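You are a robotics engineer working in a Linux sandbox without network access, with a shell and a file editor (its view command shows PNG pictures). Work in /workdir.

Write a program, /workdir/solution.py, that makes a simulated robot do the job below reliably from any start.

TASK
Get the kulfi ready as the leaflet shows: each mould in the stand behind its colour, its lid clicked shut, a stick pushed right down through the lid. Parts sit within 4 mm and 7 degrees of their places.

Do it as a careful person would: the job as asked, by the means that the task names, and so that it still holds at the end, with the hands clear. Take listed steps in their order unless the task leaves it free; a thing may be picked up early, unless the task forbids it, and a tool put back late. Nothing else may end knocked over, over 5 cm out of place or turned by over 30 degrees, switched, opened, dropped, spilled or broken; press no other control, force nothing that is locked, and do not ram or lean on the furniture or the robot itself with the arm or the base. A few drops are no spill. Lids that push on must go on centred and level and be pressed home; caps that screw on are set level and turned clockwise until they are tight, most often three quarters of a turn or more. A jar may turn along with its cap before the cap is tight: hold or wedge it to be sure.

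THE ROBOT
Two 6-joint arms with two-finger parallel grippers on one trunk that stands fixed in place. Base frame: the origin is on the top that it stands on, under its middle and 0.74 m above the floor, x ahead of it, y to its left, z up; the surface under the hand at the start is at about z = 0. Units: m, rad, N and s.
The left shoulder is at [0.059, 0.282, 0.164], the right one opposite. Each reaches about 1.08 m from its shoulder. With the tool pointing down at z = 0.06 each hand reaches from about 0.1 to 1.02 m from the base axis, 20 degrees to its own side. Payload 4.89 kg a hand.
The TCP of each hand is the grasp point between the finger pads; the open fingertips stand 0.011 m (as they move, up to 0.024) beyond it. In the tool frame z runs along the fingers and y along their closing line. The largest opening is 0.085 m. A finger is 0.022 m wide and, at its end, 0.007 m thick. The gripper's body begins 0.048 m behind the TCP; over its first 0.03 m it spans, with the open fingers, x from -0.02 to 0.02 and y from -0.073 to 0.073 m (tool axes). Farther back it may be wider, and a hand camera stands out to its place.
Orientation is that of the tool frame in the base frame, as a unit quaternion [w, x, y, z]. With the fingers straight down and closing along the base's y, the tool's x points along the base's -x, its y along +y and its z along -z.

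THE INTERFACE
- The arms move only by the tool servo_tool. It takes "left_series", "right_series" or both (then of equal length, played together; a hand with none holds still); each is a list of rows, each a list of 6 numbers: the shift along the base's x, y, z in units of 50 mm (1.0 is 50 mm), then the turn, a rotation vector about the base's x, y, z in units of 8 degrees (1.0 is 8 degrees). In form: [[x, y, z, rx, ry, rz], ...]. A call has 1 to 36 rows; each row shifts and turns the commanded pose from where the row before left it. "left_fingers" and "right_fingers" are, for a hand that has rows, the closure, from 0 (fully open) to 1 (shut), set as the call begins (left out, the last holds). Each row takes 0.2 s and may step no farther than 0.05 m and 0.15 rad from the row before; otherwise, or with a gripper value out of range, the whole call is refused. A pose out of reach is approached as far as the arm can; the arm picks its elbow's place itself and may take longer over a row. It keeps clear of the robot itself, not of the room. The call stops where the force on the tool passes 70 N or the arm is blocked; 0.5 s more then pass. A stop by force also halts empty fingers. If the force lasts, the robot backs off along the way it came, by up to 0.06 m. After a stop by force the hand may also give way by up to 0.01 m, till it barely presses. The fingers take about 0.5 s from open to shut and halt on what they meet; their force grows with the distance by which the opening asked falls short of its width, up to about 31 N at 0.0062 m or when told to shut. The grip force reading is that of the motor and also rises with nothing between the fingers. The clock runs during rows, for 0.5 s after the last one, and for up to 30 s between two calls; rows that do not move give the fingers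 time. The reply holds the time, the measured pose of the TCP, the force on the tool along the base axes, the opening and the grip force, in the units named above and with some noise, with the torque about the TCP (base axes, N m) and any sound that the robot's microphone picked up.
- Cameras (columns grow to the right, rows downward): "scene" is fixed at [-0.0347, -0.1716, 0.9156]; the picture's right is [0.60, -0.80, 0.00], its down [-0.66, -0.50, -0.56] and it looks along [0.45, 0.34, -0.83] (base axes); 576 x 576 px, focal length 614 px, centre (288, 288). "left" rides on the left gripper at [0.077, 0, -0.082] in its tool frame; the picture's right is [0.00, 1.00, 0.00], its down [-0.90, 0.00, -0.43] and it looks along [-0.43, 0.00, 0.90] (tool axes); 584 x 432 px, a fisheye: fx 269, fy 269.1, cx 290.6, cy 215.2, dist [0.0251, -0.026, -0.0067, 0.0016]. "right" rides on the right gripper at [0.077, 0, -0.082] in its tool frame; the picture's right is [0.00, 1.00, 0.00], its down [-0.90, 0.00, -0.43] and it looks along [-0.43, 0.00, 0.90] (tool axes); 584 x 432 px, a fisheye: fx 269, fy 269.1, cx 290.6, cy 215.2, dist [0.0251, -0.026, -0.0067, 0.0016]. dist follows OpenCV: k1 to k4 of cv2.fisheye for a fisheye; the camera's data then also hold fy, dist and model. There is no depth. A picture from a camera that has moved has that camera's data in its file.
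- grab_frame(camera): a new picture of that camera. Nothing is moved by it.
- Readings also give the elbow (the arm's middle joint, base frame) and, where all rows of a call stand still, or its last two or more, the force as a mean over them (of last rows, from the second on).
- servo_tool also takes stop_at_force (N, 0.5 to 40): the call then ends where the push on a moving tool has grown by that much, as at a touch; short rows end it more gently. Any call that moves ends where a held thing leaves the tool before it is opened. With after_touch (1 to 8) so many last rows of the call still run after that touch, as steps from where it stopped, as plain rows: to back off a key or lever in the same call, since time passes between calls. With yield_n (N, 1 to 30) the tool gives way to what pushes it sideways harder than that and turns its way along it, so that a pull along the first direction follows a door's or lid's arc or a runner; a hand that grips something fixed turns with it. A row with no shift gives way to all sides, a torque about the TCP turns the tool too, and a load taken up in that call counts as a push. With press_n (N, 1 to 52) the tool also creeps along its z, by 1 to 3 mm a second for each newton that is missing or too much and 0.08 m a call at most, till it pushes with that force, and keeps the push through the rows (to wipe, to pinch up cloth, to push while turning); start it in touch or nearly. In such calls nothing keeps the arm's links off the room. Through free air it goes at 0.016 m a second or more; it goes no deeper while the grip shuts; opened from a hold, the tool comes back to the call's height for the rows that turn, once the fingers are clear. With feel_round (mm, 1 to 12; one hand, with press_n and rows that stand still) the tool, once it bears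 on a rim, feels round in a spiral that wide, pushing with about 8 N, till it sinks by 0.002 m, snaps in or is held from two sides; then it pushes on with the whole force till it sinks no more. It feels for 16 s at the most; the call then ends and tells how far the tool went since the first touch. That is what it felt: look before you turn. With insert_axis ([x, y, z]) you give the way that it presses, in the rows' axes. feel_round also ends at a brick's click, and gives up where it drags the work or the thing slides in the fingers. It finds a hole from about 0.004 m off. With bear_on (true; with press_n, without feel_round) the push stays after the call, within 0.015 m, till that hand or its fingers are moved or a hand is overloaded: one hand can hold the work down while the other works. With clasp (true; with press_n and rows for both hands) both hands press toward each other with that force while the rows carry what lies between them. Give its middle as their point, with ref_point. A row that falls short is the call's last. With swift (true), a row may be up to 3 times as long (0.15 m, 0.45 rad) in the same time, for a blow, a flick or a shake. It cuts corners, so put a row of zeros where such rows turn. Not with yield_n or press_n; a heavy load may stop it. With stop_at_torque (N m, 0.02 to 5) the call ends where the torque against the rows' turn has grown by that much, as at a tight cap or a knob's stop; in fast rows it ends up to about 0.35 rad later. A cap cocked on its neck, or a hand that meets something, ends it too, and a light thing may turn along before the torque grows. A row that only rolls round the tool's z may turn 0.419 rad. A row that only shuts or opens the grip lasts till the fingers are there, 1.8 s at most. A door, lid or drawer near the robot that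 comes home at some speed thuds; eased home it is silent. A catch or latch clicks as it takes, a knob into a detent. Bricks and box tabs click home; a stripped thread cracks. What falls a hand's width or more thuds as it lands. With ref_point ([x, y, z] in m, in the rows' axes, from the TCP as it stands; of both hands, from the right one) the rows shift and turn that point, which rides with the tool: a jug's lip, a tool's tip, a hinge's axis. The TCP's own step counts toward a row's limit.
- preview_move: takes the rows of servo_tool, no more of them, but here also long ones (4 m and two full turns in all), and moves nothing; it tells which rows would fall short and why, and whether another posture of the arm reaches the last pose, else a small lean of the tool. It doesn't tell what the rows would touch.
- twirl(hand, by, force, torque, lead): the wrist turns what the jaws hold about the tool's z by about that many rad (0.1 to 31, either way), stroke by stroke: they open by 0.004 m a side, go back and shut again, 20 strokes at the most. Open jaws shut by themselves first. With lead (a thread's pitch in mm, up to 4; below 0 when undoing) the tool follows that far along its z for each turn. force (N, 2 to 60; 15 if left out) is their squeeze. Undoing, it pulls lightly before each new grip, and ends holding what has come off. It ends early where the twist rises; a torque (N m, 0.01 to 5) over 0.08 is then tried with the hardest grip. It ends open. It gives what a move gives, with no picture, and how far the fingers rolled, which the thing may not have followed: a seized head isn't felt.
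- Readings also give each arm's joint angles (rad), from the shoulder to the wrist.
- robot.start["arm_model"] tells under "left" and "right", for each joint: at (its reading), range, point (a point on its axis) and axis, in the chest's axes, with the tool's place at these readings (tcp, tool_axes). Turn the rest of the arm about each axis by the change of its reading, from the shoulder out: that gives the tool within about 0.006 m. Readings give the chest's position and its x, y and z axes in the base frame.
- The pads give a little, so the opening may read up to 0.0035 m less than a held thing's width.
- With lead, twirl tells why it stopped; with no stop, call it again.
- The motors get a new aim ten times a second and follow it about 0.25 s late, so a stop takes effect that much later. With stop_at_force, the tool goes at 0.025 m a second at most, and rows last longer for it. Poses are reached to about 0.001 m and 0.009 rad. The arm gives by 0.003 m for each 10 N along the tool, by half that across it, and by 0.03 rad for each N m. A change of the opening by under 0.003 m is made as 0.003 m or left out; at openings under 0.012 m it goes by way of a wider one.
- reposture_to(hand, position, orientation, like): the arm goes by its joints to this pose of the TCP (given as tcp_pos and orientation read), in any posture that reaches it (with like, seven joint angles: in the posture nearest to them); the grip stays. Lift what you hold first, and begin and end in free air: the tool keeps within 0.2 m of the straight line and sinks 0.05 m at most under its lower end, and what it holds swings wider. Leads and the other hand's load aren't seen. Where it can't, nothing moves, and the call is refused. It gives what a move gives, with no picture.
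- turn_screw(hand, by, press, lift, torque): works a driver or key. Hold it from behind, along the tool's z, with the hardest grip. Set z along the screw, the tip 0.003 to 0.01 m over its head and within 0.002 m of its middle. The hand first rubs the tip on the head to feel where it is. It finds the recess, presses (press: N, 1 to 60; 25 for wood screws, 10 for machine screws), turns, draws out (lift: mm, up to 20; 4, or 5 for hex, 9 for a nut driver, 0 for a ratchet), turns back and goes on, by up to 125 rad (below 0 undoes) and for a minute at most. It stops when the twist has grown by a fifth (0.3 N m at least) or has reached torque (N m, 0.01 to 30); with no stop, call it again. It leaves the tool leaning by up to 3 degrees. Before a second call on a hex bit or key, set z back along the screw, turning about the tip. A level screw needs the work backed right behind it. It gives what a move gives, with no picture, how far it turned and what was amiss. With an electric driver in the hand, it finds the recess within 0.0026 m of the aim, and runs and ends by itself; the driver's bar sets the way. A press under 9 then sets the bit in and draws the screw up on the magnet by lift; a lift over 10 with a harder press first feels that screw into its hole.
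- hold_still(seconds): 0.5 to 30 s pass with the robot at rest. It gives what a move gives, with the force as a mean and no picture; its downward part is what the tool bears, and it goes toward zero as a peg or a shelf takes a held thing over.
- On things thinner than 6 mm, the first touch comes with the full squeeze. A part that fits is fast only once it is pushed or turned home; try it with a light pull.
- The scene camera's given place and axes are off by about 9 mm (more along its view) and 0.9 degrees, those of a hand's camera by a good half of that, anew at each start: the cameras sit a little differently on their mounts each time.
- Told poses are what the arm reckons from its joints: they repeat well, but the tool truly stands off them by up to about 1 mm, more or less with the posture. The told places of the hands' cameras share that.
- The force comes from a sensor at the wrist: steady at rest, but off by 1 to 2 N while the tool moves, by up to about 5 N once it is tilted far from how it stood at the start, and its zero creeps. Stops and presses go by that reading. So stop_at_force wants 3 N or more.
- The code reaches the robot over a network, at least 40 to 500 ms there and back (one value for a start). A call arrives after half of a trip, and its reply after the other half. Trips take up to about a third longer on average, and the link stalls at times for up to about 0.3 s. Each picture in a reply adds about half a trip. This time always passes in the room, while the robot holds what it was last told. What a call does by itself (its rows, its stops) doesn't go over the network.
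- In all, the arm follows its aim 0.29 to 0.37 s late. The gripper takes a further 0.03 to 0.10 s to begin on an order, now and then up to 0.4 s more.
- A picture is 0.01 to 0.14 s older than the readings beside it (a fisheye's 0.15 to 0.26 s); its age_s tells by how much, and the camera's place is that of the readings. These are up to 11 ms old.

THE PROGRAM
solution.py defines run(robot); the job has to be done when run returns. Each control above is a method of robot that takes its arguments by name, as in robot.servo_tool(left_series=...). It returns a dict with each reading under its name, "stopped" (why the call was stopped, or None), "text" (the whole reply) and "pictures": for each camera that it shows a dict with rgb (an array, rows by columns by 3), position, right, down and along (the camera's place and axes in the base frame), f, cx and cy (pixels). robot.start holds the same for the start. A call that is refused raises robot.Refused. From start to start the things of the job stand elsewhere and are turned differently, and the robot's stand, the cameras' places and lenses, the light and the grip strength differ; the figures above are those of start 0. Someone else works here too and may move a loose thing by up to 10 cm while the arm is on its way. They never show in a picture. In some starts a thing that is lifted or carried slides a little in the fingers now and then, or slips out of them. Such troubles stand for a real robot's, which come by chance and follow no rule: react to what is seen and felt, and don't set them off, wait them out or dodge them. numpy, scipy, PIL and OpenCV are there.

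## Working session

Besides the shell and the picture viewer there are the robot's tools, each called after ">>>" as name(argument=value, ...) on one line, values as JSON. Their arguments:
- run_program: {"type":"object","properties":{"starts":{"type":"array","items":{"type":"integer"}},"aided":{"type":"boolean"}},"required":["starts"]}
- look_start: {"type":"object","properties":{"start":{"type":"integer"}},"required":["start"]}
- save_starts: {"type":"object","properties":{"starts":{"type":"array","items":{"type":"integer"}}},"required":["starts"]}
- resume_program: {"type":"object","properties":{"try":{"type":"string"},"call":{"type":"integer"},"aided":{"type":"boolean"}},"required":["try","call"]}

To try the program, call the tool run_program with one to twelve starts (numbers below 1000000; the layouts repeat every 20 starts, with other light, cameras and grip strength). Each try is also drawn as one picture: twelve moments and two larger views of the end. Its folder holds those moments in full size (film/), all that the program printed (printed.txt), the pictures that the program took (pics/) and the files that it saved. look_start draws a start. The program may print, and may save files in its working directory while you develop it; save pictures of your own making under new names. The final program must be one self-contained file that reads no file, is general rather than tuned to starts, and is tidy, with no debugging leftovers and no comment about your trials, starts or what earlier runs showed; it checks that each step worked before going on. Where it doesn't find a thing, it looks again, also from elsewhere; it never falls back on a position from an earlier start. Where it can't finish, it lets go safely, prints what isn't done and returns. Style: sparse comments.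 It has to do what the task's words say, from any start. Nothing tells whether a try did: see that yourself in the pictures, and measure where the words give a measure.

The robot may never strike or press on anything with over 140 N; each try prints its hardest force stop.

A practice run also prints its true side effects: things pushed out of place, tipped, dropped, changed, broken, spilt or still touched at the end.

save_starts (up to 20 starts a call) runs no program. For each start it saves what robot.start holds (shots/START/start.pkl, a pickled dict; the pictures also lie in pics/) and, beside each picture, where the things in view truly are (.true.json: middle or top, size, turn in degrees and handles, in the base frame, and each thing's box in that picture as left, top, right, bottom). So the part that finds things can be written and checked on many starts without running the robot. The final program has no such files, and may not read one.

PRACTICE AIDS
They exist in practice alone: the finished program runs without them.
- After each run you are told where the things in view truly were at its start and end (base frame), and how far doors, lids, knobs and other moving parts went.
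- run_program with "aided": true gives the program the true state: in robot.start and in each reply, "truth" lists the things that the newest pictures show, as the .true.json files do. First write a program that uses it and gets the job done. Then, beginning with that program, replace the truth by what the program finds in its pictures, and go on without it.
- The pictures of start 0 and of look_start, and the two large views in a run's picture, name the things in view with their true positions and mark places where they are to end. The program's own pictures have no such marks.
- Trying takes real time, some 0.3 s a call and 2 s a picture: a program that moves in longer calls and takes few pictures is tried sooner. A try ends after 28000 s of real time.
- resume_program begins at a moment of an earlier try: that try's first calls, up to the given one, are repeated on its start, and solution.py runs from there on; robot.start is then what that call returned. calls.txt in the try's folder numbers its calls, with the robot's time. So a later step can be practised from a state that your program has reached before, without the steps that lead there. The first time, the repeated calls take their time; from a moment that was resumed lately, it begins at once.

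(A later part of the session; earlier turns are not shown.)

```bash
cd /workdir; ls; ls dev; wc -l src/*; cat build.sh
```

```text
build.sh
dev
pics
runs
shots
solution.py
src
start0
a.png
base.py
cal005.pkl
cam.py
drops.json
drops.py
ed.py
extra_dropdata.py
extra_drops.py
f1.py
f2.py
f3.py
f4.py
f5.py
f6.py
f7.py
lg.sh
lib.py
ln.sh
m1.png
m2.png
mont.py
o1.txt
o2.txt
resume.txt
show.py
showfull.py
slides.py
src_v1
src_v2
src_v3
src_v4
sv.py
t1.py
t10.py
t11.py
t12.py
t13.py
t14.py
t15.py
t2.py
t20.py
t21.py
t22.py
t23.py
t24.py
t25.py
t26.py
t3.py
t4.py
t5.py
t6.py
t7.py
t8.py
t9.py
tr.sh
ts.sh
  246 src/10_model.py
  565 src/20_vision.py
  104 src/30_arm.py
  222 src/40_room.py
  611 src/50_job.py
  112 src/90_dev.py
 1860 total
#!/bin/sh
cd /workdir
if [ "$1" = final ]; then cat src/[1-8]*.py > solution.py; else cat src/[1-9]*.py > solution.py; fi
python3 -c "import ast;ast.parse(open('/workdir/solution.py').read())" && wc -l solution.py
```

```bash
cd /workdir; cat src/10_model.py src/20_vision.py
```

```text
"""Kulfi job: moulds into the stand, lids clicked shut, sticks pushed down. The left arm works by its hand camera."""
import re
from collections import Counter, namedtuple
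from itertools import combinations, pairwise, permutations, product

import cv2
import numpy as np
from scipy import ndimage
from scipy.optimize import least_squares
from scipy.spatial.transform import Rotation

Shape = namedtuple("Shape", "top_radius foot_radius length lip")
MOULD = Shape(0.021, 0.015, 0.074, 0.0015)
ABOVE_PLATE = Shape(0.021, 0.018, 0.038, 0.0015)
LID = Shape(0.0238, 0.0238, 0.0126, 0.0003)
STICK = Shape(0.0025, 0.0025, 0.110, 0.0)
COLOURS = ("green", "orange", "pink")
SHAPES = {"green": MOULD, "orange": MOULD, "pink": MOULD, "lid": LID, "stick": STICK}

# how far from its top a part is gripped, how far from the fingertips, and how high they stay over the floor
Grip = namedtuple("Grip", "depth from_tip margin")
GRIPS = {**dict.fromkeys(COLOURS, Grip(0.004, 0.022, 0.002)), "lid": Grip(0.0063, 0.009, 0.0012),
         "stick": Grip(0.012, 0.024, 0.0005)}

BOARD_Z, PLATE_Z, HOLDER_Z = 0.009, 0.044, 0.034
SEATED_RIM_Z, SHUT_LID_Z, SUNK_STICK_Z = 0.082, 0.085, 0.138
LID_Z, LID_HOLE_DEPTH = 0.022, 0.0015
PLATE_HALF = np.array([0.118, 0.080])
COLUMNS, ROWS, HOLE_RADIUS = (-0.075, 0.0, 0.075), (0.045, -0.027), 0.019
LABEL_ROW, LABEL_HALF = -0.065, np.array([0.034, 0.009])

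SLOTS = list(product(COLOURS, range(len(ROWS))))
EMPTY, MOULD_IN, LID_ON, LID_SHUT, STICK_IN, DONE = range(6)
LEAFLET_SLOPE, LEAFLET_TOP, LEAFLET_HALF, LEAFLET_DOUBT = 0.56, 0.29, 0.25, 0.06
WALL_X, WALL_Y = 0.68, -0.45

SURE = {**dict.fromkeys(COLOURS, 0.45), "lid": 0.55, "stick": 0.33}
REST_TILTS = {**dict.fromkeys(COLOURS, (0, 85.4, 180)), "lid": (0, 90, 180), "stick": (90, 55)}

AHEAD, UP = np.array([1.0, 0.0, 0.0]), np.array([0.0, 0.0, 1.0])
DOWN = np.diag([-1.0, 1.0, -1.0])
OPEN, STIFFNESS, MOST_SLANT = 0.085, 2900, 62
ARM_BASE, WRIST_OFFSET, WRIST_LENGTH = np.array([0.06, 0.42, 0.0]), 0.137, 0.242
SHOULDER_Z, HOUSING = 0.164, Shape(0.06, 0.06, 0.215, 0.0)
SHOULDER = np.array([[radius * np.sin(angle), -out, SHOULDER_Z - radius * np.cos(angle)]
                     for radius, end in ((0.088, 0.185), (0.06, 0.215))
                     for angle in np.linspace(-1.2, 1.2, 11) for out in np.linspace(0.085, end, 8)])
CAMERA = np.array([0.077, 0.0, -0.082])
WORK_AREA = np.array([[0.04, -0.42], [0.62, 0.72]])


def unit(v):
    return v / (np.linalg.norm(v, axis=-1, keepdims=True) + 1e-12)


def turn(rotvec):
    return Rotation.from_rotvec(rotvec).as_matrix()


def swing(a, b):
    """The rotation vector of the shortest turn from direction a to direction b."""
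    normal = np.cross(a, b)
    return unit(normal) * np.arctan2(np.linalg.norm(normal), a @ b)


def heading(angle):
    return np.stack([np.cos(angle), np.sin(angle), np.zeros_like(angle)], -1)


def at_height(point, z):
    return np.array([point[0], point[1], z])


def apart(a, b):
    return float(np.hypot(a[0] - b[0], a[1] - b[1]))


def ramp(value, low, high):
    return np.clip((value - low) / (high - low), 0, 1)


def grid(low, high, step, z):
    x, y = np.meshgrid(np.arange(low[0], high[0], step), np.arange(low[1], high[1], step), indexing="ij")
    return np.stack([x, y, np.full_like(x, z)], -1)


class Setback(Exception):
    """A step didn't go as planned."""


class Pose(namedtuple("Pose", "position rotation")):
    @property
    def radius(self):
        return apart(self.position, ARM_BASE)

    def moved(self, shift):
        return Pose(self.position + shift, self.rotation)

    def at_height(self, z):
        return Pose(at_height(self.position, z), self.rotation)

    def twisted(self, angle):
        return Pose(self.position, turn(UP * angle) @ self.rotation)

    def arm_plane(self):
        """The angle of the arm's first joint."""
        x, y, _ = self.position - WRIST_LENGTH * self.rotation[:, 2] - ARM_BASE
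        return np.arctan2(y, x) + np.arcsin(min(WRIST_OFFSET / np.hypot(x, y), 1))

    def coordinates(self):
        """Position, lean and twist; the twist is counted so that the wrist's last joint never wraps round."""
        lean, plane = swing(-UP, self.rotation[:, 2]), self.arm_plane()
        upright = turn(-lean) @ self.rotation @ DOWN
        twist = (np.arctan2(upright[1, 0], upright[0, 0]) - plane + np.pi) % (2 * np.pi) - np.pi + plane
        return np.r_[self.position, lean, twist]

    @staticmethod
    def of(coordinates):
        return Pose(coordinates[:3], turn(coordinates[3:6]) @ turn(UP * coordinates[6]) @ DOWN)


def pointing_down(position, yaw=0.0):
    return Pose(np.array(position, float), turn(UP * np.radians(yaw)) @ DOWN)


class Part:
    """A mould, lid or stick: the middle of its top and its axis from foot to top."""

    def __init__(self, kind, top, axis=UP, score=0.0, shape=None):
        self.kind, self.shape, self.score = kind, shape or SHAPES[kind], score
        self.top, self.axis = np.array(top, float), unit(np.array(axis, float))

    @property
    def foot(self):
        return self.top - self.axis * self.shape.length

    @property
    def middle(self):
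        return self.top - self.axis * self.shape.length / 2

    @property
    def tilt(self):
        return float(np.degrees(np.arccos(np.clip(self.axis[2], -1, 1))))

    @property
    def is_level(self):
        return abs(self.axis[2]) > 1 - 1e-8

    @property
    def sure(self):
        """The score from which it counts as seen; only an upright lid shows a really dark hole."""
        return SURE[self.kind] - 0.1 * (self.kind == "lid" and self.axis[2] < 0.5)

    @property
    def floor(self):
        return float(self.surface(24)[:, 2].min())

    def moved(self, shift):
        return Part(self.kind, self.top + shift, self.axis, self.score, self.shape)

    def flipped(self):
        return Part(self.kind, self.foot, -self.axis, self.score)

    def carried(self, pose):
        return Part(self.kind, pose.position + pose.rotation @ self.top, pose.rotation @ self.axis, self.score)

    def relative(self, pose):
        return Part(self.kind, (self.top - pose.position) @ pose.rotation, self.axis @ pose.rotation, self.score)

    def distance(self, points):
        offset = points - self.foot
        along = offset @ self.axis
        across = np.sqrt(np.maximum((offset ** 2).sum(-1) - along ** 2, 0))
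        top, foot, length, _ = self.shape
        side = across - np.interp(along, [0, length], [foot, top])
        end = np.abs(along - length / 2) - length / 2
        return np.hypot(np.maximum(side, 0), np.maximum(end, 0)) + np.minimum(np.maximum(side, end), 0)

    def surface(self, count=12):
        side = unit(np.cross(self.axis, [0.6, 0.7, 0.39]))
        angle = np.linspace(0, 2 * np.pi, count, endpoint=False)[:, None]
        ring = np.cos(angle) * side + np.sin(angle) * np.cross(self.axis, side)
        top, foot, length, _ = self.shape
        levels = np.linspace(0, 1, int(length / 0.02) + 2)
        return np.concatenate([self.foot + self.axis * length * s + ring * (foot + (top - foot) * s) for s in levels])


def resting(kind, spot, axis):
    """A part with that axis that rests on the floor with its middle over the spot."""
    part = Part(kind, spot, axis)
    return part.moved(spot - at_height(part.middle, part.floor))


def tipped(tilt, bearing):
    return heading(bearing) * np.sin(np.radians(tilt)) + UP * np.cos(np.radians(tilt))


class Box:
    def __init__(self, x, y, yaw, half, height):
        self.pose, self.half, self.height = np.array([x, y, yaw]), np.array(half), height

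    @property
    def middle(self):
        return at_height(self.pose, self.height)

    def distance(self, points):
        local = (points - at_height(self.pose, 0.0)) @ turn(UP * self.pose[2])
        excess = np.abs(local) - [*self.half, self.height]
        return np.linalg.norm(np.maximum(excess, 0), axis=-1) + np.minimum(excess.max(-1), 0)


class Stand(Box):
    """The stand, with the colours of its labels along its own x."""

    def __init__(self, pose, colours, score=0.0):
        super().__init__(*pose, PLATE_HALF, PLATE_Z)
        self.colours, self.score = tuple(colours), score

    def place(self, slot, z):
        colour, row = slot
        local = np.array([[COLUMNS[self.colours.index(colour)], ROWS[row]]])
        return at_height(on_plate(self.pose[None], local)[0, 0], z)


def on_plate(poses, local):
    c, s = np.cos(poses[:, 2:]), np.sin(poses[:, 2:])
    x = poses[:, :1] + c * local[:, 0] - s * local[:, 1]
    y = poses[:, 1:2] + s * local[:, 0] + c * local[:, 1]
    return np.stack([x, y, np.full_like(x, PLATE_Z)], -1)


def fingertip(gap):
    """How far the fingertips stand beyond the TCP; the fingers swing on 57 mm links."""
    return np.sqrt(0.0572 ** 2 - (gap / 2 - 0.0055) ** 2) - 0.0329


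def finger_blocks(gap):
    """Corner pairs of blocks in the tool frame that cover one finger and half of the palm."""
    inner, tip = gap / 2, fingertip(gap)
    return np.array([
        [[-0.011, inner, tip - 0.038], [0.011, inner + 0.0075, tip]],
        [[-0.009, inner, tip - 0.040], [0.009, inner + 0.014, tip - 0.012]],
        [[-0.018, inner - 0.002, tip - 0.056], [0.018, inner + 0.028, tip - 0.036]],
        [[-0.020, inner / 2, -0.060], [0.020, max(inner + 0.031, 0.048), tip - 0.054]],
        [[-0.020, 0.0, -0.095], [0.020, max(inner + 0.031, 0.066), -0.050]],
    ])


# ---------------------------------------------------------------- pictures

class View:
    """A picture of the hand camera, white-balanced, with the camera's pose corrected by the mount's error."""

    def __init__(self, picture, mount, gain, pose, gap):
        self.picture, self.pose, self.gap = picture, pose, gap
        self.told = Rotation.from_matrix(np.array([picture[k] for k in ("right", "down", "along")]).T).as_matrix()
        self.focal = np.array([picture["f"], picture["fy"]])
        self.centre = np.array([picture["cx"], picture["cy"]])
        self.aim(mount)
        self.develop(gain)

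    def aim(self, mount):
        self.eye = self.picture["position"] + self.told @ mount[:3]
        self.axes = self.told @ turn(mount[3:])

    def develop(self, gain):
        raw = self.picture["rgb"].astype(np.float32) * np.float32(gain / 255)
        self.rgb = cv2.GaussianBlur(raw, (0, 0), 0.7)
        self.tints = {}
        self.free = np.zeros(raw.shape[:2], np.float32)
        cv2.circle(self.free, tuple(int(c) for c in self.centre), int(1.04 * self.focal[0]), 1.0, -1)
        for (low, high), side in product(finger_blocks(self.gap), (1, -1)):
            corners = np.array(list(product(*zip(low - 0.001, high + 0.001)))) * [1, side, 1]
            self.cover(self.pose.position + corners @ self.pose.rotation.T)
        body = np.array(list(product((-0.03, 0.04), (-0.04, 0.04), (-0.1, -0.075))))
        self.cover(self.pose.position + body @ self.pose.rotation.T)
        outward = heading(self.pose.arm_plane() - np.pi / 2)
        housing = Part("stick", ARM_BASE + UP * SHOULDER_Z + outward * HOUSING.length, outward, shape=HOUSING)
        for a, b in pairwise(housing.surface(24).reshape(-1, 24, 3)):
            self.cover(np.r_[a, b])

    def cover(self, points):
        if ((points - self.eye) @ self.axes[:, 2]).max() > 0:
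            cv2.fillConvexPoly(self.free, cv2.convexHull(self.project(points).round().astype(np.int32)), 0.0)

    def without(self, parts):
        """This view with the pixels of the given parts left out."""
        view = object.__new__(View)
        view.__dict__.update(self.__dict__, free=self.free.copy())
        for part in parts:
            view.cover(part.surface(24))
        view.free = cv2.erode(view.free, np.ones((3, 3)))
        return view

    def project(self, points):
        local = (points - self.eye) @ self.axes
        radius = np.hypot(local[..., 0], local[..., 1]) + 1e-9
        angle = np.minimum(np.arctan2(radius, local[..., 2]), 1.4)
        bent = angle * np.polyval([*self.picture["dist"][::-1], 1.0], angle * angle)
        return local[..., :2] * (bent / radius)[..., None] * self.focal + self.centre

    @staticmethod
    def pixels(image, uv):
        flat = np.ascontiguousarray(uv, np.float32).reshape(-1, 2)
        padded = np.pad(flat, ((0, -len(flat) % 1024), (0, 0))).reshape(-1, 1024, 2)
        values = cv2.remap(image, padded, None, cv2.INTER_LINEAR)
        return values.reshape(-1, *image.shape[2:])[:len(flat)].reshape(uv.shape[:-1] + image.shape[2:])

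    def meet(self, ray, z):
        return self.eye + ray * (z - self.eye[2]) / ray[2]

    def sample(self, image, points):
        return self.pixels(image, self.project(points))

    def tint(self, kind):
        """How much each pixel looks like that kind of part, from 0 to 1."""
        if kind not in self.tints:
            hue, saturation, value = cv2.split(cv2.cvtColor(cv2.GaussianBlur(self.rgb, (0, 0), 0.7), cv2.COLOR_RGB2HSV))
            if kind == "lid":
                tint = ramp(saturation, 0.3, 0.08) * ramp(value, 0.12, 0.3)
            else:
                middle, full, none, pale, rich = TINTS[kind]
                tint = ramp(np.abs((hue - middle + 180) % 360 - 180), none, full)
                tint *= ramp(saturation, pale, rich) * ramp(value, 0.02, 0.06)
            self.tints[kind] = tint.astype(np.float32)
        return self.tints[kind]

    def step(self, uv, normals, reach):
        """The strength of the colour step across an outline, from 0 to 1."""
        a, b = self.pixels(self.rgb, uv + reach * normals), self.pixels(self.rgb, uv - reach * normals)
        change = np.linalg.norm(a - b, axis=-1) / (0.15 + np.linalg.norm(a + b, axis=-1) / 2)
        return change / (change + 0.12 * np.sqrt(reach))


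# hue's middle, its full and its outer half-width, the saturations at which it starts and fully counts
TINTS = {"green": (100, 28, 48, 0.08, 0.2), "orange": (30, 9, 17, 0.38, 0.7), "pink": (332, 15, 24, 0.1, 0.22),
         "stick": (35, 8, 16, 0.2, 0.4)}


def white_balance(rgb):
    """The gain that makes the palest things in a picture grey."""
    pixels = rgb.reshape(-1, 3).astype(float)
    pixels = pixels[(pixels.max(1) < 250) & (pixels.min(1) > 20)]
    white = pixels[pixels[:, 2] >= np.percentile(pixels[:, 2], 95)].mean(0)
    return white.mean() / white


def maximise(score, start, spread, rounds=10, count=160):
    """Cross-entropy search for the best parameters near the start; score rates a batch of them."""
    random = np.random.default_rng(0)
    mean, covariance = np.array(start, float), np.diag(np.square(spread))
    for _ in range(rounds):
        trials = mean + random.standard_normal((count, len(mean))) @ np.linalg.cholesky(covariance).T
        trials[0] = mean
        best = trials[np.argsort(-score(trials))[:count // 8]]
        weights = np.linspace(2, 0.1, len(best))
        weights /= weights.sum()
        covariance = 0.2 * covariance + 0.8 * (best - mean).T * weights @ (best - mean)
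        mean = weights @ best
    return mean
< truncated lines 361-519 >
...abels in a row and by the grey plate behind them."""
    step = 0.003
    points = grid(*WORK_AREA, step, PLATE_Z)
    uv = view.project(points)
    free = view.pixels(view.free, uv)
    maps = {kind: cv2.blur(view.pixels(view.tint(kind), uv) * free, (3, 3)) for kind in (*COLOURS, "lid")}
    plate = [(x, y) for x in (-0.112, -0.0375, 0.0375, 0.112) for y in (-0.045, -0.02, 0.009, 0.04, 0.07)]
    plate += [(x, -0.05) for x in COLUMNS]

    def mean_at(image, local, yaw):
        shifts = on_plate(np.array([[0, 0, yaw]]), np.array(local))[0, :, :2] / step
        return np.mean([np.roll(image, (-round(i), -round(j)), (0, 1)) for i, j in shifts], 0)

    best = Stand(np.zeros(3), COLOURS, -1.0)
    for yaw in np.radians(np.arange(0, 360, 4)):
        grey = mean_at(maps["lid"], plate, yaw)
        labels = {}
        for order in [colours] if colours else permutations(COLOURS):
            for kind, x in zip(order, COLUMNS):
                if (kind, x) not in labels:
                    strip = [(x + d, LABEL_ROW) for d in (-0.027, -0.009, 0.009, 0.027)]
                    labels[kind, x] = mean_at(maps[kind], strip, yaw)
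            total = np.cbrt(np.prod([labels[key] + 0.02 for key in zip(order, COLUMNS)], 0)) * grey
            i, j = np.unravel_index(total.argmax(), total.shape)
            if total[i, j] > best.score:
                best = Stand([*points[i, j, :2], yaw], order, float(total[i, j]))
    return best


def stand_edges(empty):
    """Points and outward normals, on the plate, of the labels' borders and of the empty holes."""
    points, normals = [], []
    for x in COLUMNS:
        for sign in (1, -1):
            for share in np.linspace(-0.92, 0.92, 12):
                points.append([x + share * LABEL_HALF[0], LABEL_ROW + sign * LABEL_HALF[1]])
                normals.append([0, sign])
            for share in np.linspace(-0.8, 0.8, 6):
                points.append([x + sign * LABEL_HALF[0], LABEL_ROW + share * LABEL_HALF[1]])
                normals.append([sign, 0])
    for centre in empty:
        for normal in heading(np.linspace(0, 2 * np.pi, 24, endpoint=False))[:, :2]:
            points.append(centre + HOLE_RADIUS * normal)
            normals.append(normal)
    return np.array(points), np.array(normals)


def fit_stand(view, stand, filled=(), spread=0.004):
    """Refits the stand; its score tells how clearly its labels and empty holes show where they should."""
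    empty = [(x, y) for (kind, x), (row, y) in product(zip(stand.colours, COLUMNS), enumerate(ROWS))
             if (kind, row) not in filled]
    points, normals = stand_edges(empty)
    labels = len(COLUMNS) * 36

    def score(poses, reach):
        uv = view.project(on_plate(poses, points))
        along = view.project(on_plate(poses, points + 0.001 * normals[:, ::-1] * [-1, 1])) - uv
        across = unit(along)[..., ::-1] * [1, -1]
        free = view.pixels(view.free, uv)
        return weighted(view.step(uv, across, reach), free) * ramp(free.mean(1), 0.1, 0.25)

    scale = np.array([spread, spread, spread * 8])
    pose = maximise(lambda p: score(p, 3.0), stand.pose, scale, 5)
    pose = maximise(lambda p: score(p, 1.0), pose, scale / 5, 6)
    inside = view.project(on_plate(pose[None], (points - 0.002 * normals)[:labels]))[0].reshape(3, -1, 2)
    free = view.pixels(view.free, inside)
    painted = np.array([view.pixels(view.tint(kind), uv) for kind, uv in zip(stand.colours, inside)])
    paint = weighted(painted.ravel(), free.ravel()) if free.sum() > 12 else 0.6
    return Stand(pose, stand.colours, float(score(pose[None], 1.5)[0] * ramp(paint, 0.2, 0.6)))


# ---------------------------------------------------------------- lids, moulds and sticks

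def ring_mean(image, inner, outer):
    radius = np.hypot(*np.mgrid[-int(outer):int(outer) + 1, -int(outer):int(outer) + 1])
    kernel = ((radius >= inner) & (radius <= outer)).astype(np.float32)
    return cv2.filter2D(image, -1, kernel / kernel.sum())


def peaks(score, size, least):
    i, j = np.nonzero((score == ndimage.maximum_filter(score, size)) & (score > least))
    order = np.argsort(-score[i, j])
    return i[order], j[order]


def dark_spots(view, area, z, ring):
    """Points at that height where the view shows a dark spot in an even white ring (in mm)."""
    points = grid(*area, 0.001, z)
    uv = view.project(points)
    white = view.pixels(view.rgb, uv).min(-1)
    disc = ring_mean(white, 7, ring)
    rough = np.sqrt(np.maximum(ring_mean(white * white, 7, ring) - disc * disc, 0))
    score = (disc - ring_mean(white, 0, 2) - rough) / (disc + 0.1)
    score *= ring_mean(view.pixels(view.tint("lid") * view.free, uv), 7, ring) > 0.6
    return points[peaks(score, 25, 0.1)][:14]


def find_level_lids(view):
    lids = [fit([view], Part("lid", top), level(0.001)) for top in dark_spots(view, WORK_AREA, LID_Z, 19)]
    return strongest([lid for lid in lids if lid.score > 0.6], 0.035, 12)


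def lid_hole(view, top):
    """The middle of the dark hole of a level lid, at the height of its top; None where it doesn't show."""
    centre = top - UP * LID_HOLE_DEPTH
    for _ in range(4):
        points = grid(centre - 0.009, centre + 0.009, 0.00025, centre[2])
        uv = view.project(points)
        grey = view.pixels(view.rgb, uv).mean(-1)
        radius = np.linalg.norm(points - centre, axis=-1)
        white, dark = np.percentile(grey[radius > 0.0065], 30), grey[radius < 0.005].min()
        if dark > 0.7 * white or view.pixels(view.free, uv).min() < 0.5:
            return None
        weights = np.maximum(0.55 * white + 0.45 * dark - grey, 0) * (radius < 0.006)
        centre = np.tensordot(weights, points, 2) / weights.sum()
    return centre + UP * LID_HOLE_DEPTH if apart(centre, top) < 0.005 else None


def calibrate(views, lids):
    """The error of the camera's mount and the lids' places, from their holes seen out of several poses."""
    tops, sightings = np.array([lid.top for lid in lids]), []
    for view in views:
        for lid in find_level_lids(view):
            gaps = np.linalg.norm(tops - lid.top, axis=1)
            hole = lid_hole(view, lid.top)
            if gaps.min() < 0.03 and hole is not None:
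                sightings.append((view, gaps.argmin(), view.project(hole - UP * LID_HOLE_DEPTH)))

    def residuals(x):
        for view in views:
            view.aim(x[:6])
        holes = np.c_[x[6:].reshape(-1, 2), tops[:, 2] - LID_HOLE_DEPTH]
        misses = [view.project(holes[k]) - uv for view, k, uv in sightings]
        return np.concatenate([*misses, x[:3] * 10, x[3:6] * 5, x[6:] - tops[:, :2].ravel()])

    x = np.r_[np.zeros(6), tops[:, :2].ravel()]
    for loss, scale in (("soft_l1", 1.0), ("cauchy", 0.4)):
        x = least_squares(residuals, x, loss=loss, f_scale=scale, x_scale=0.001).x
    good = np.linalg.norm(residuals(x)[:2 * len(sightings)].reshape(-1, 2), axis=1) < 0.8
    support = [sum(ok for ok, s in zip(good, sightings) if s[0] is view) for view in views]
    return x[:6], support


def rim_middle(view, top):
    """The exact middle of a mould's rim, seen from straight above, by where its colour ends."""
    outward = heading(np.linspace(0, 2 * np.pi, 72, endpoint=False))
    steps = np.linspace(-0.002, 0.002, 41)
    for _ in range(2):
        uv = view.project(top + outward[:, None] * (MOULD.top_radius + steps[:, None]))
        falls = -np.gradient(np.ptp(view.pixels(view.rgb, uv), axis=-1), axis=1)
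        edges = weighted(steps, np.maximum(falls - 0.5 * falls.max(1, keepdims=True), 0))
        shown = view.pixels(view.free, uv).min(1)
        shift = least_squares(lambda x: shown * (outward[:, :2] @ x[:2] + x[2] - 1000 * edges), np.zeros(3),
                              loss="cauchy", f_scale=0.25).x
        top = top + at_height(shift, 0.0) / 1000
    return top


def directions(tilts, step):
    return np.array([tipped(tilt, bearing) for tilt in tilts for bearing in
                     np.linspace(0, 2 * np.pi, 1 + int(360 / step * np.sin(np.radians(tilt))), endpoint=False)])


def best_of(views, kind, tops, axes):
    """The best few of many rough poses."""
    if not len(tops):
        return []
    scores = np.concatenate([rate(views, kind, tops[k:k + 4000], axes[k:k + 4000], 3.5, 16)
                             for k in range(0, len(tops), 4000)])
    order = [k for k in np.argsort(-scores)[:3000] if scores[k] > 0.6 * SURE[kind]]
    return strongest([Part(kind, tops[k], axes[k], scores[k]) for k in order], 0.025, 24, 0.03)


def rough_moulds(views, kind, area):
    middles = np.concatenate([grid(*area, 0.006, z).reshape(-1, 3) for z in (0.023, 0.044, 0.064, 0.104)])
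    tints = [view.sample(cv2.blur(np.maximum(view.tint(kind), 1 - view.free), (11, 11)), middles) for view in views]
    shown = sum(view.sample(view.free * view.tint(kind), middles) for view in views)
    middles = middles[(np.min(tints, 0) > 0.6) & (shown > 0.6 * min(len(views), 2))][:1200]
    axes = directions((0, 50, 85, 180), 15)
    tops = middles[:, None] + axes * MOULD.length / 2
    return best_of(views, kind, tops.reshape(-1, 3), np.tile(axes, (len(middles), 1)))


def rough_lids(views, area):
    holes = np.array([view.meet(spot - view.eye, z) for view in views for spot in dark_spots(view, area, 0.02, 10)
                      for z in np.arange(0.002, 0.1, 0.005)]).reshape(-1, 1, 3)
    axes = directions((0, 20, 40, 60, 80), 25)
    axes = np.r_[axes, -axes]
    return best_of(views, "lid", (holes + axes * LID_HOLE_DEPTH).reshape(-1, 3), np.tile(axes, (len(holes), 1)))


def lids_on_edge(views, stand):
    """Lids that stand or lean on the plate, where the moulds may hide their holes."""
    spots = on_plate(stand.pose[None], grid(-PLATE_HALF, PLATE_HALF, 0.005, 0.0).reshape(-1, 3))[0]
    axes = directions((80,), 15)
    tops = spots[:, None] + UP * LID.top_radius + axes * LID.length / 2
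    return best_of(views, "lid", tops.reshape(-1, 3), np.tile(axes, (len(spots), 1)))[:4]


def stick_lines(view, area):
    """Lines, on the board's level, along which the view shows something like a stick."""
    points = grid(*area, 0.0015, BOARD_Z)
    bearings = np.radians(np.arange(0, 180, 4))
    scores = []
    for x, y, _ in heading(bearings):
        line, free = streak(view, points, np.array([x, y, 0.0]))
        kernel = np.zeros((49, 49), np.float32)
        cv2.line(kernel, *(tuple(int(round(16 * (24 + s * 24 * c))) for c in (y, x)) for s in (1, -1)), 1.0, shift=4)
        scores.append(cv2.filter2D((line * free).astype(np.float32), -1, kernel / kernel.sum()))
    scores = np.array(scores)
    i, j = (index[:25] for index in peaks(scores.max(0), 15, 0.22))
    return points[i, j], heading(bearings[scores[:, i, j].argmax(0)])


def rough_sticks(views, area):
    """Sticks where the planes meet in which two views see a line."""
    tops, axes = [], []
    for (a, (points, lines)), (b, others) in combinations([(view, stick_lines(view, area)) for view in views], 2):
        normals = unit(np.cross(others[0] - b.eye, others[1]))
        for point, line in zip(points, lines):
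            crossings = unit(np.cross(normals, np.cross(point - a.eye, line)))
            depths = normals @ (b.eye - a.eye) / (normals @ (point - a.eye) + 1e-9)
            for axis, middle in zip(crossings * np.copysign(1, crossings[:, 2:]), a.eye + np.outer(depths, point - a.eye)):
                if -0.01 < middle[2] < 0.16:
                    tops += [middle + axis * shift for shift in np.arange(0.025, 0.09, 0.01)]
                    axes += [axis] * (len(tops) - len(axes))
    return best_of(views, "stick", np.array(tops), np.array(axes))


def find_standing_sticks(views, area):
    points = grid(*area, 0.002, BOARD_Z + STICK.length)
    score = rate(views, "stick", points.reshape(-1, 3), UP).reshape(points.shape[:2])
    sticks = [fit(views, Part("stick", top), level(0.001)) for top in points[peaks(score, 11, 0.2)][:10]]
    return strongest([stick for stick in sticks if stick.score > SURE["stick"]], 0.02, 10)


def find_standing_moulds(view):
    points = grid(*WORK_AREA, 0.003, BOARD_Z + MOULD.length)
    moulds = []
    for kind in COLOURS:
        tops = points[ring_mean(view.sample(view.tint(kind) * view.free, points), 0, 6) > 0.45]
        rough = best_of([view], kind, tops, np.tile(UP, (len(tops), 1)))
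        moulds += strongest([fit([view], part, level(0.002)) for part in rough[:6]], 0.03, len(ROWS))
    return [mould for mould in moulds if mould.score > SURE[mould.kind]]


def settled(views, part):
    """The part exactly level on the table, a board or the plate, where the pictures allow that."""
    if part.kind == "stick" or 10 < part.tilt < 170:
        return part
    floor = min((0.0, BOARD_Z, PLATE_Z), key=lambda z: abs(z + part.shape.length / 2 - part.middle[2]))
    flat = fit(views, resting(part.kind, at_height(part.middle, floor), UP * np.sign(part.axis[2])), level(0.001))
    return flat if flat.score > part.score - 0.04 else part


def find_parts(views, area, kind, expected, possible):
    """The loose parts of one kind in any pose; expected ones are tried as well."""
    if kind in COLOURS:
        rough = rough_moulds(views, kind, area)[:12]
        rough += [part.flipped() for part in rough[:6]]
    elif kind == "lid":
        rough = rough_lids(views, area)
    else:
        rough, expected = rough_sticks(views, area), expected + find_standing_sticks(views, area)
    level_ones = [fit(views, part, level(0.002)) for part in expected if part.is_level]
    others = [fit_freely(views, part, 0.003) for part in rough + [part for part in expected if not part.is_level]]
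    found = []
    for part in sorted(level_ones + others, key=lambda p: -p.score - 0.08 * p.is_level):
        if (min(part.score, seen_in(views, part)) > part.sure
                and possible(part) and all(other.distance(part.middle) > 0 for other in found)):
            found.append(part if part.is_level else settled(views, part))
            views = [view.without([part]) for view in views]
    return found


def stick_end(view, stick):
    """The direction from the camera to the foot of a stick in the hand; None if unseen."""
    step = 0.00025
    drops = np.arange(0.055, 0.16, step)[:, None]
    side = unit(np.cross(stick.top - view.eye, stick.axis))
    slants = np.linspace(-0.03, 0.03, 13)[:, None, None]
    lines = stick.top - drops * stick.axis + side * slants * (drops - 0.012)
    yellow = view.rgb[..., 0] - view.rgb[..., 2]
    flanks = np.minimum(*(view.sample(yellow, lines + sign * 0.006 * side) for sign in (1, -1)))
    ridges = view.sample(yellow, lines) - np.maximum(flanks, 0)
    ridge = ridges[ridges[:, :160].mean(1).argmax()]
    bright = np.median(ridge[:120])
    if bright < 0.04:
        return None
    end = np.cumsum(ridge - 0.5 * bright).argmax()
    start = max(end - 60, 0)
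    end = start + np.cumsum(ridge[start:end + 40] - 0.5 * np.median(ridge[start:end + 1])).argmax()
    return unit(stick.top - drops[end] * stick.axis - view.eye)
```

```bash
cd /workdir; sed -n 110,280p src/20_vision.py
```

```text
        weights = np.linspace(2, 0.1, len(best))
        weights /= weights.sum()
        covariance = 0.2 * covariance + 0.8 * (best - mean).T * weights @ (best - mean)
        mean = weights @ best
    return mean


def weighted(values, weights):
    return (values * weights).sum(-1) / (weights.sum(-1) + 1e-9)


def outline(view, shape, tops, axes, count=32):
    """Pixels, outward normals and weights of the silhouette and of the inner edges, for a batch of poses."""
    top_radius, foot_radius, length, lip = shape
    sight = view.eye - tops
    above = (sight * axes).sum(-1, keepdims=True)
    across = sight - above * axes
    near = unit(across + 1e-7)
    side = np.cross(axes, near)
    cone = (top_radius + (top_radius - foot_radius) / length * above) / np.linalg.norm(across + 1e-7, axis=-1)[:, None]
    limit = np.arccos(np.clip(cone, -1, 1))
    angle = (np.arange(count) + 0.5) * 2 * np.pi / count - np.pi
    ring = np.cos(angle)[:, None] * near[:, None] + np.sin(angle)[:, None] * side[:, None]
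    wall = np.abs(angle) < limit
    feet = tops - length * axes
    pieces = []
    for centres, radius, inset, faces in ((tops, top_radius, lip, above > 0), (feet, foot_radius, 0, above < -length)):
        uv = view.project(centres[:, None] + (radius - inset * (wall & faces))[..., None] * ring)
        pieces.append((uv, (np.roll(uv, -1, 1) - np.roll(uv, 1, 1)) / 2, wall ^ faces, wall & faces))
    share = np.linspace(0.1, 0.9, 3 + int(count * length / 0.4))[:, None]
    for sign in (1, -1):
        out = np.cos(limit) * near + sign * np.sin(limit) * side
        uv = view.project((tops + top_radius * out)[:, None] * share + (feet + foot_radius * out)[:, None] * (1 - share))
        shown = np.broadcast_to(np.abs(cone) < 1, uv.shape[:2])
        pieces.append((uv, np.gradient(uv, axis=1), shown, np.zeros_like(shown)))
    uv, tangents, outer, inner = (np.concatenate(p, 1) for p in zip(*pieces))
    lengths = np.linalg.norm(tangents, axis=-1) + 1e-9
    normals = tangents[..., ::-1] * [1, -1] / lengths[..., None]
    normals *= np.sign(((uv - view.project((tops + feet) / 2)[:, None]) * normals).sum(-1, keepdims=True))
    return uv, normals, lengths * outer, lengths * inner


def rate_outline(view, kind, shape, tops, axes, reach, count):
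    """How well each pose fits the picture by its edges and its colour's border, and how much of it is in view."""
    uv, normals, outer, inner = outline(view, shape, tops, axes, count)
    free = view.pixels(view.free, uv)
    score = weighted(view.step(uv, normals, reach), (outer + inner) * free)
    if kind in COLOURS:
        tint, share = view.tint(kind), min(0.15 * reach, 0.6)
        border = view.pixels(tint, uv - (reach + 0.5) * normals) - view.pixels(tint, uv + (reach + 0.5) * normals)
        score = (1 - share) * score + share * weighted(border, outer * free)
    elif kind == "lid":
        score = 0.6 * score + rate_lid_face(view, tops, axes)
    return score, weighted(free, outer)


def rate_lid_face(view, tops, axes):
    """How well a lid's face shows: white, with a dark hole, and with a bright rim only from below."""
    side = unit(np.cross(axes, [0.6, 0.7, 0.39]))
    x, y, _ = heading(np.arange(8) * np.pi / 4).T[..., None]
    ring = x * side[:, None] + y * np.cross(axes, side)[:, None]
    facing = (unit(view.eye - tops) * axes).sum(1)
    holes, faces = (tops - depth * axes for depth in (LID_HOLE_DEPTH, LID.length * (facing[:, None] < 0)))
    uv = view.project(np.stack([holes[:, None] + 0 * ring, holes[:, None] + 0.008 * ring,
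                                faces[:, None] + 0.018 * ring, faces[:, None] + 0.022 * ring]))
    hole, round_hole, inside, rim = view.pixels(view.rgb, uv).mean(-1) + 0.01
    free = view.pixels(view.free, uv)
    dark = ramp(1 - hole[:, 0] / np.sort(round_hole, 1)[:, 2], 0, 1)
    hollow = weighted(ramp(rim / inside, 0.97, 1.1) - 0.5, free[3]) * -np.sign(facing) + 0.5
    body = view.project((tops - LID.length / 2 * axes)[:, None] + 0.016 * ring)
    white = weighted(view.pixels(view.tint("lid"), body), view.pixels(view.free, body))
    shown = free[0, :, 0] * ramp(np.abs(facing), 0.15, 0.45)
    return 0.1 + shown * (0.28 * dark + 0.12 * hollow - 0.1) - 0.3 * ramp(white, 0.9, 0.2)


def streak(view, points, axes):
    """How much a thin bamboo-coloured line along the axes shows at the points; and whether they show."""
    side = unit(np.cross(points - view.eye, axes)) * 0.005
    uv = view.project(points)
    shift = view.project(points + side) - uv
    colours = np.array([view.pixels(view.rgb, uv + s * shift) for s in (0, 1, -1)])
    middle, left, right = colours
    ridge = np.sqrt(np.maximum(((middle - left) * (middle - right)).sum(-1), 0))
    ridge /= 0.1 + np.linalg.norm(middle, axis=-1)
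    yellow = colours @ np.float32([-0.6, 1.6, -1]) / (colours[..., 0] + 0.05)
    bamboo = view.pixels(view.tint("stick"), uv) * ramp(yellow[0] - yellow[1:].max(0), -0.005, 0.03)
    return ridge / (ridge + 0.08) * bamboo, view.pixels(view.free, uv)


def rate_streak(view, tops, axes):
    """The same for sticks; the foot of an upright one is taken to be hidden."""
    upright = axes[:, 2:] > 0.9
    drops = np.linspace(0.003, np.where(upright, 0.075, STICK.length - 0.003)[:, 0], 14).T
    drops = np.c_[drops, np.tile([-0.004, -0.01, STICK.length + 0.004, STICK.length + 0.01], (len(tops), 1))]
    line, free = streak(view, tops[:, None] - drops[..., None] * axes[:, None], axes[:, None])
    beyond = (line * free)[:, 14:] * np.where(upright, [1, 1, 0, 0], 1)
    return weighted(line[:, :14], free[:, :14]) - 0.1 * beyond.sum(1), free[:, :14].mean(1)


def rate(views, kind, tops, axes, reach=2.0, count=40, shape=None):
    """How well each pose fits the views that show it."""
    axes = np.broadcast_to(axes, tops.shape)
    scores, shown = np.array([rate_streak(view, tops, axes) if kind == "stick" else
                              rate_outline(view, kind, shape or SHAPES[kind], tops, axes, reach, count)
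                              for view in views]).transpose(1, 0, 2)
    shown = ramp(shown, 0.15, 0.4)
    mean = (scores * shown).sum(0) / np.maximum(shown.sum(0), min(len(views), 2))
    return (2 * mean + np.minimum(np.where(shown > 0.9, scores, 1).min(0), mean)) / 3


def seen_in(views, part):
    return rate(views, part.kind, part.top[None], part.axis, shape=part.shape)[0]


def fit(views, part, moves, tilts=(), pivot=0.0):
    """Refits a part; it may have made the moves, and the tilts about a point that far under its top."""
    moves, tilts = np.reshape(moves, (-1, 3)), np.reshape(tilts, (-1, 3))

    def poses(x):
        axes = Rotation.from_rotvec(x[:, len(moves):] @ tilts).apply(part.axis)
        return part.top + x[:, :len(moves)] @ moves + pivot * (axes - part.axis), axes

    def score(x, reach):
        return rate(views, part.kind, *poses(x), reach, shape=part.shape)

    size = len(moves) + len(tilts)
    x = maximise(lambda x: score(x, 2.5) - 0.002 * (x ** 2).sum(1), np.zeros(size), np.ones(size), 2 + size)
    x = maximise(lambda x: score(x, 1.0), x, np.full(size, 0.2), 3 + size)[None]
    tops, axes = poses(x)
    return Part(part.kind, tops[0], axes[0], float(score(x, 2.0)[0]), part.shape)


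def fit_freely(views, part, spread):
    side = unit(np.cross(part.axis, [0.6, 0.7, 0.39]))
    tilts = np.array([side, np.cross(part.axis, side)]) * spread / max(part.shape.length / 2, 0.024)
    return fit(views, part, np.eye(3) * spread, tilts, part.shape.length / 2)


def in_sight(views, part):
    return sum(view.sample(view.free, part.surface()).mean() > 0.6 for view in views) >= 2


def square(centre, radius):
    return np.array([centre[:2] - radius, centre[:2] + radius])


def level(size):
    return np.eye(3)[:2] * size


def strongest(parts, spacing, most, lever=0.0):
    """The best parts that differ by the spacing; with a lever, their axes count too."""
    kept = []
    for part in sorted(parts, key=lambda p: -p.score):
        if len(kept) < most and all(apart(part.middle, other.middle) + lever * np.linalg.norm(part.axis - other.axis)
                                    > spacing for other in kept):
            kept.append(part)
    return kept


# ---------------------------------------------------------------- the stand

def find_stand(view, colours=None):
    """The stand by its three labels in a row and by the grey plate behind them."""
    step = 0.003
    points = grid(*WORK_AREA, step, PLATE_Z)
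    uv = view.project(points)
    free = view.pixels(view.free, uv)
    maps = {kind: cv2.blur(view.pixels(view.tint(kind), uv) * free, (3, 3)) for kind in (*COLOURS, "lid")}
    plate = [(x, y) for x in (-0.112, -0.0375, 0.0375, 0.112) for y in (-0.045, -0.02, 0.009, 0.04, 0.07)]
    plate += [(x, -0.05) for x in COLUMNS]
```

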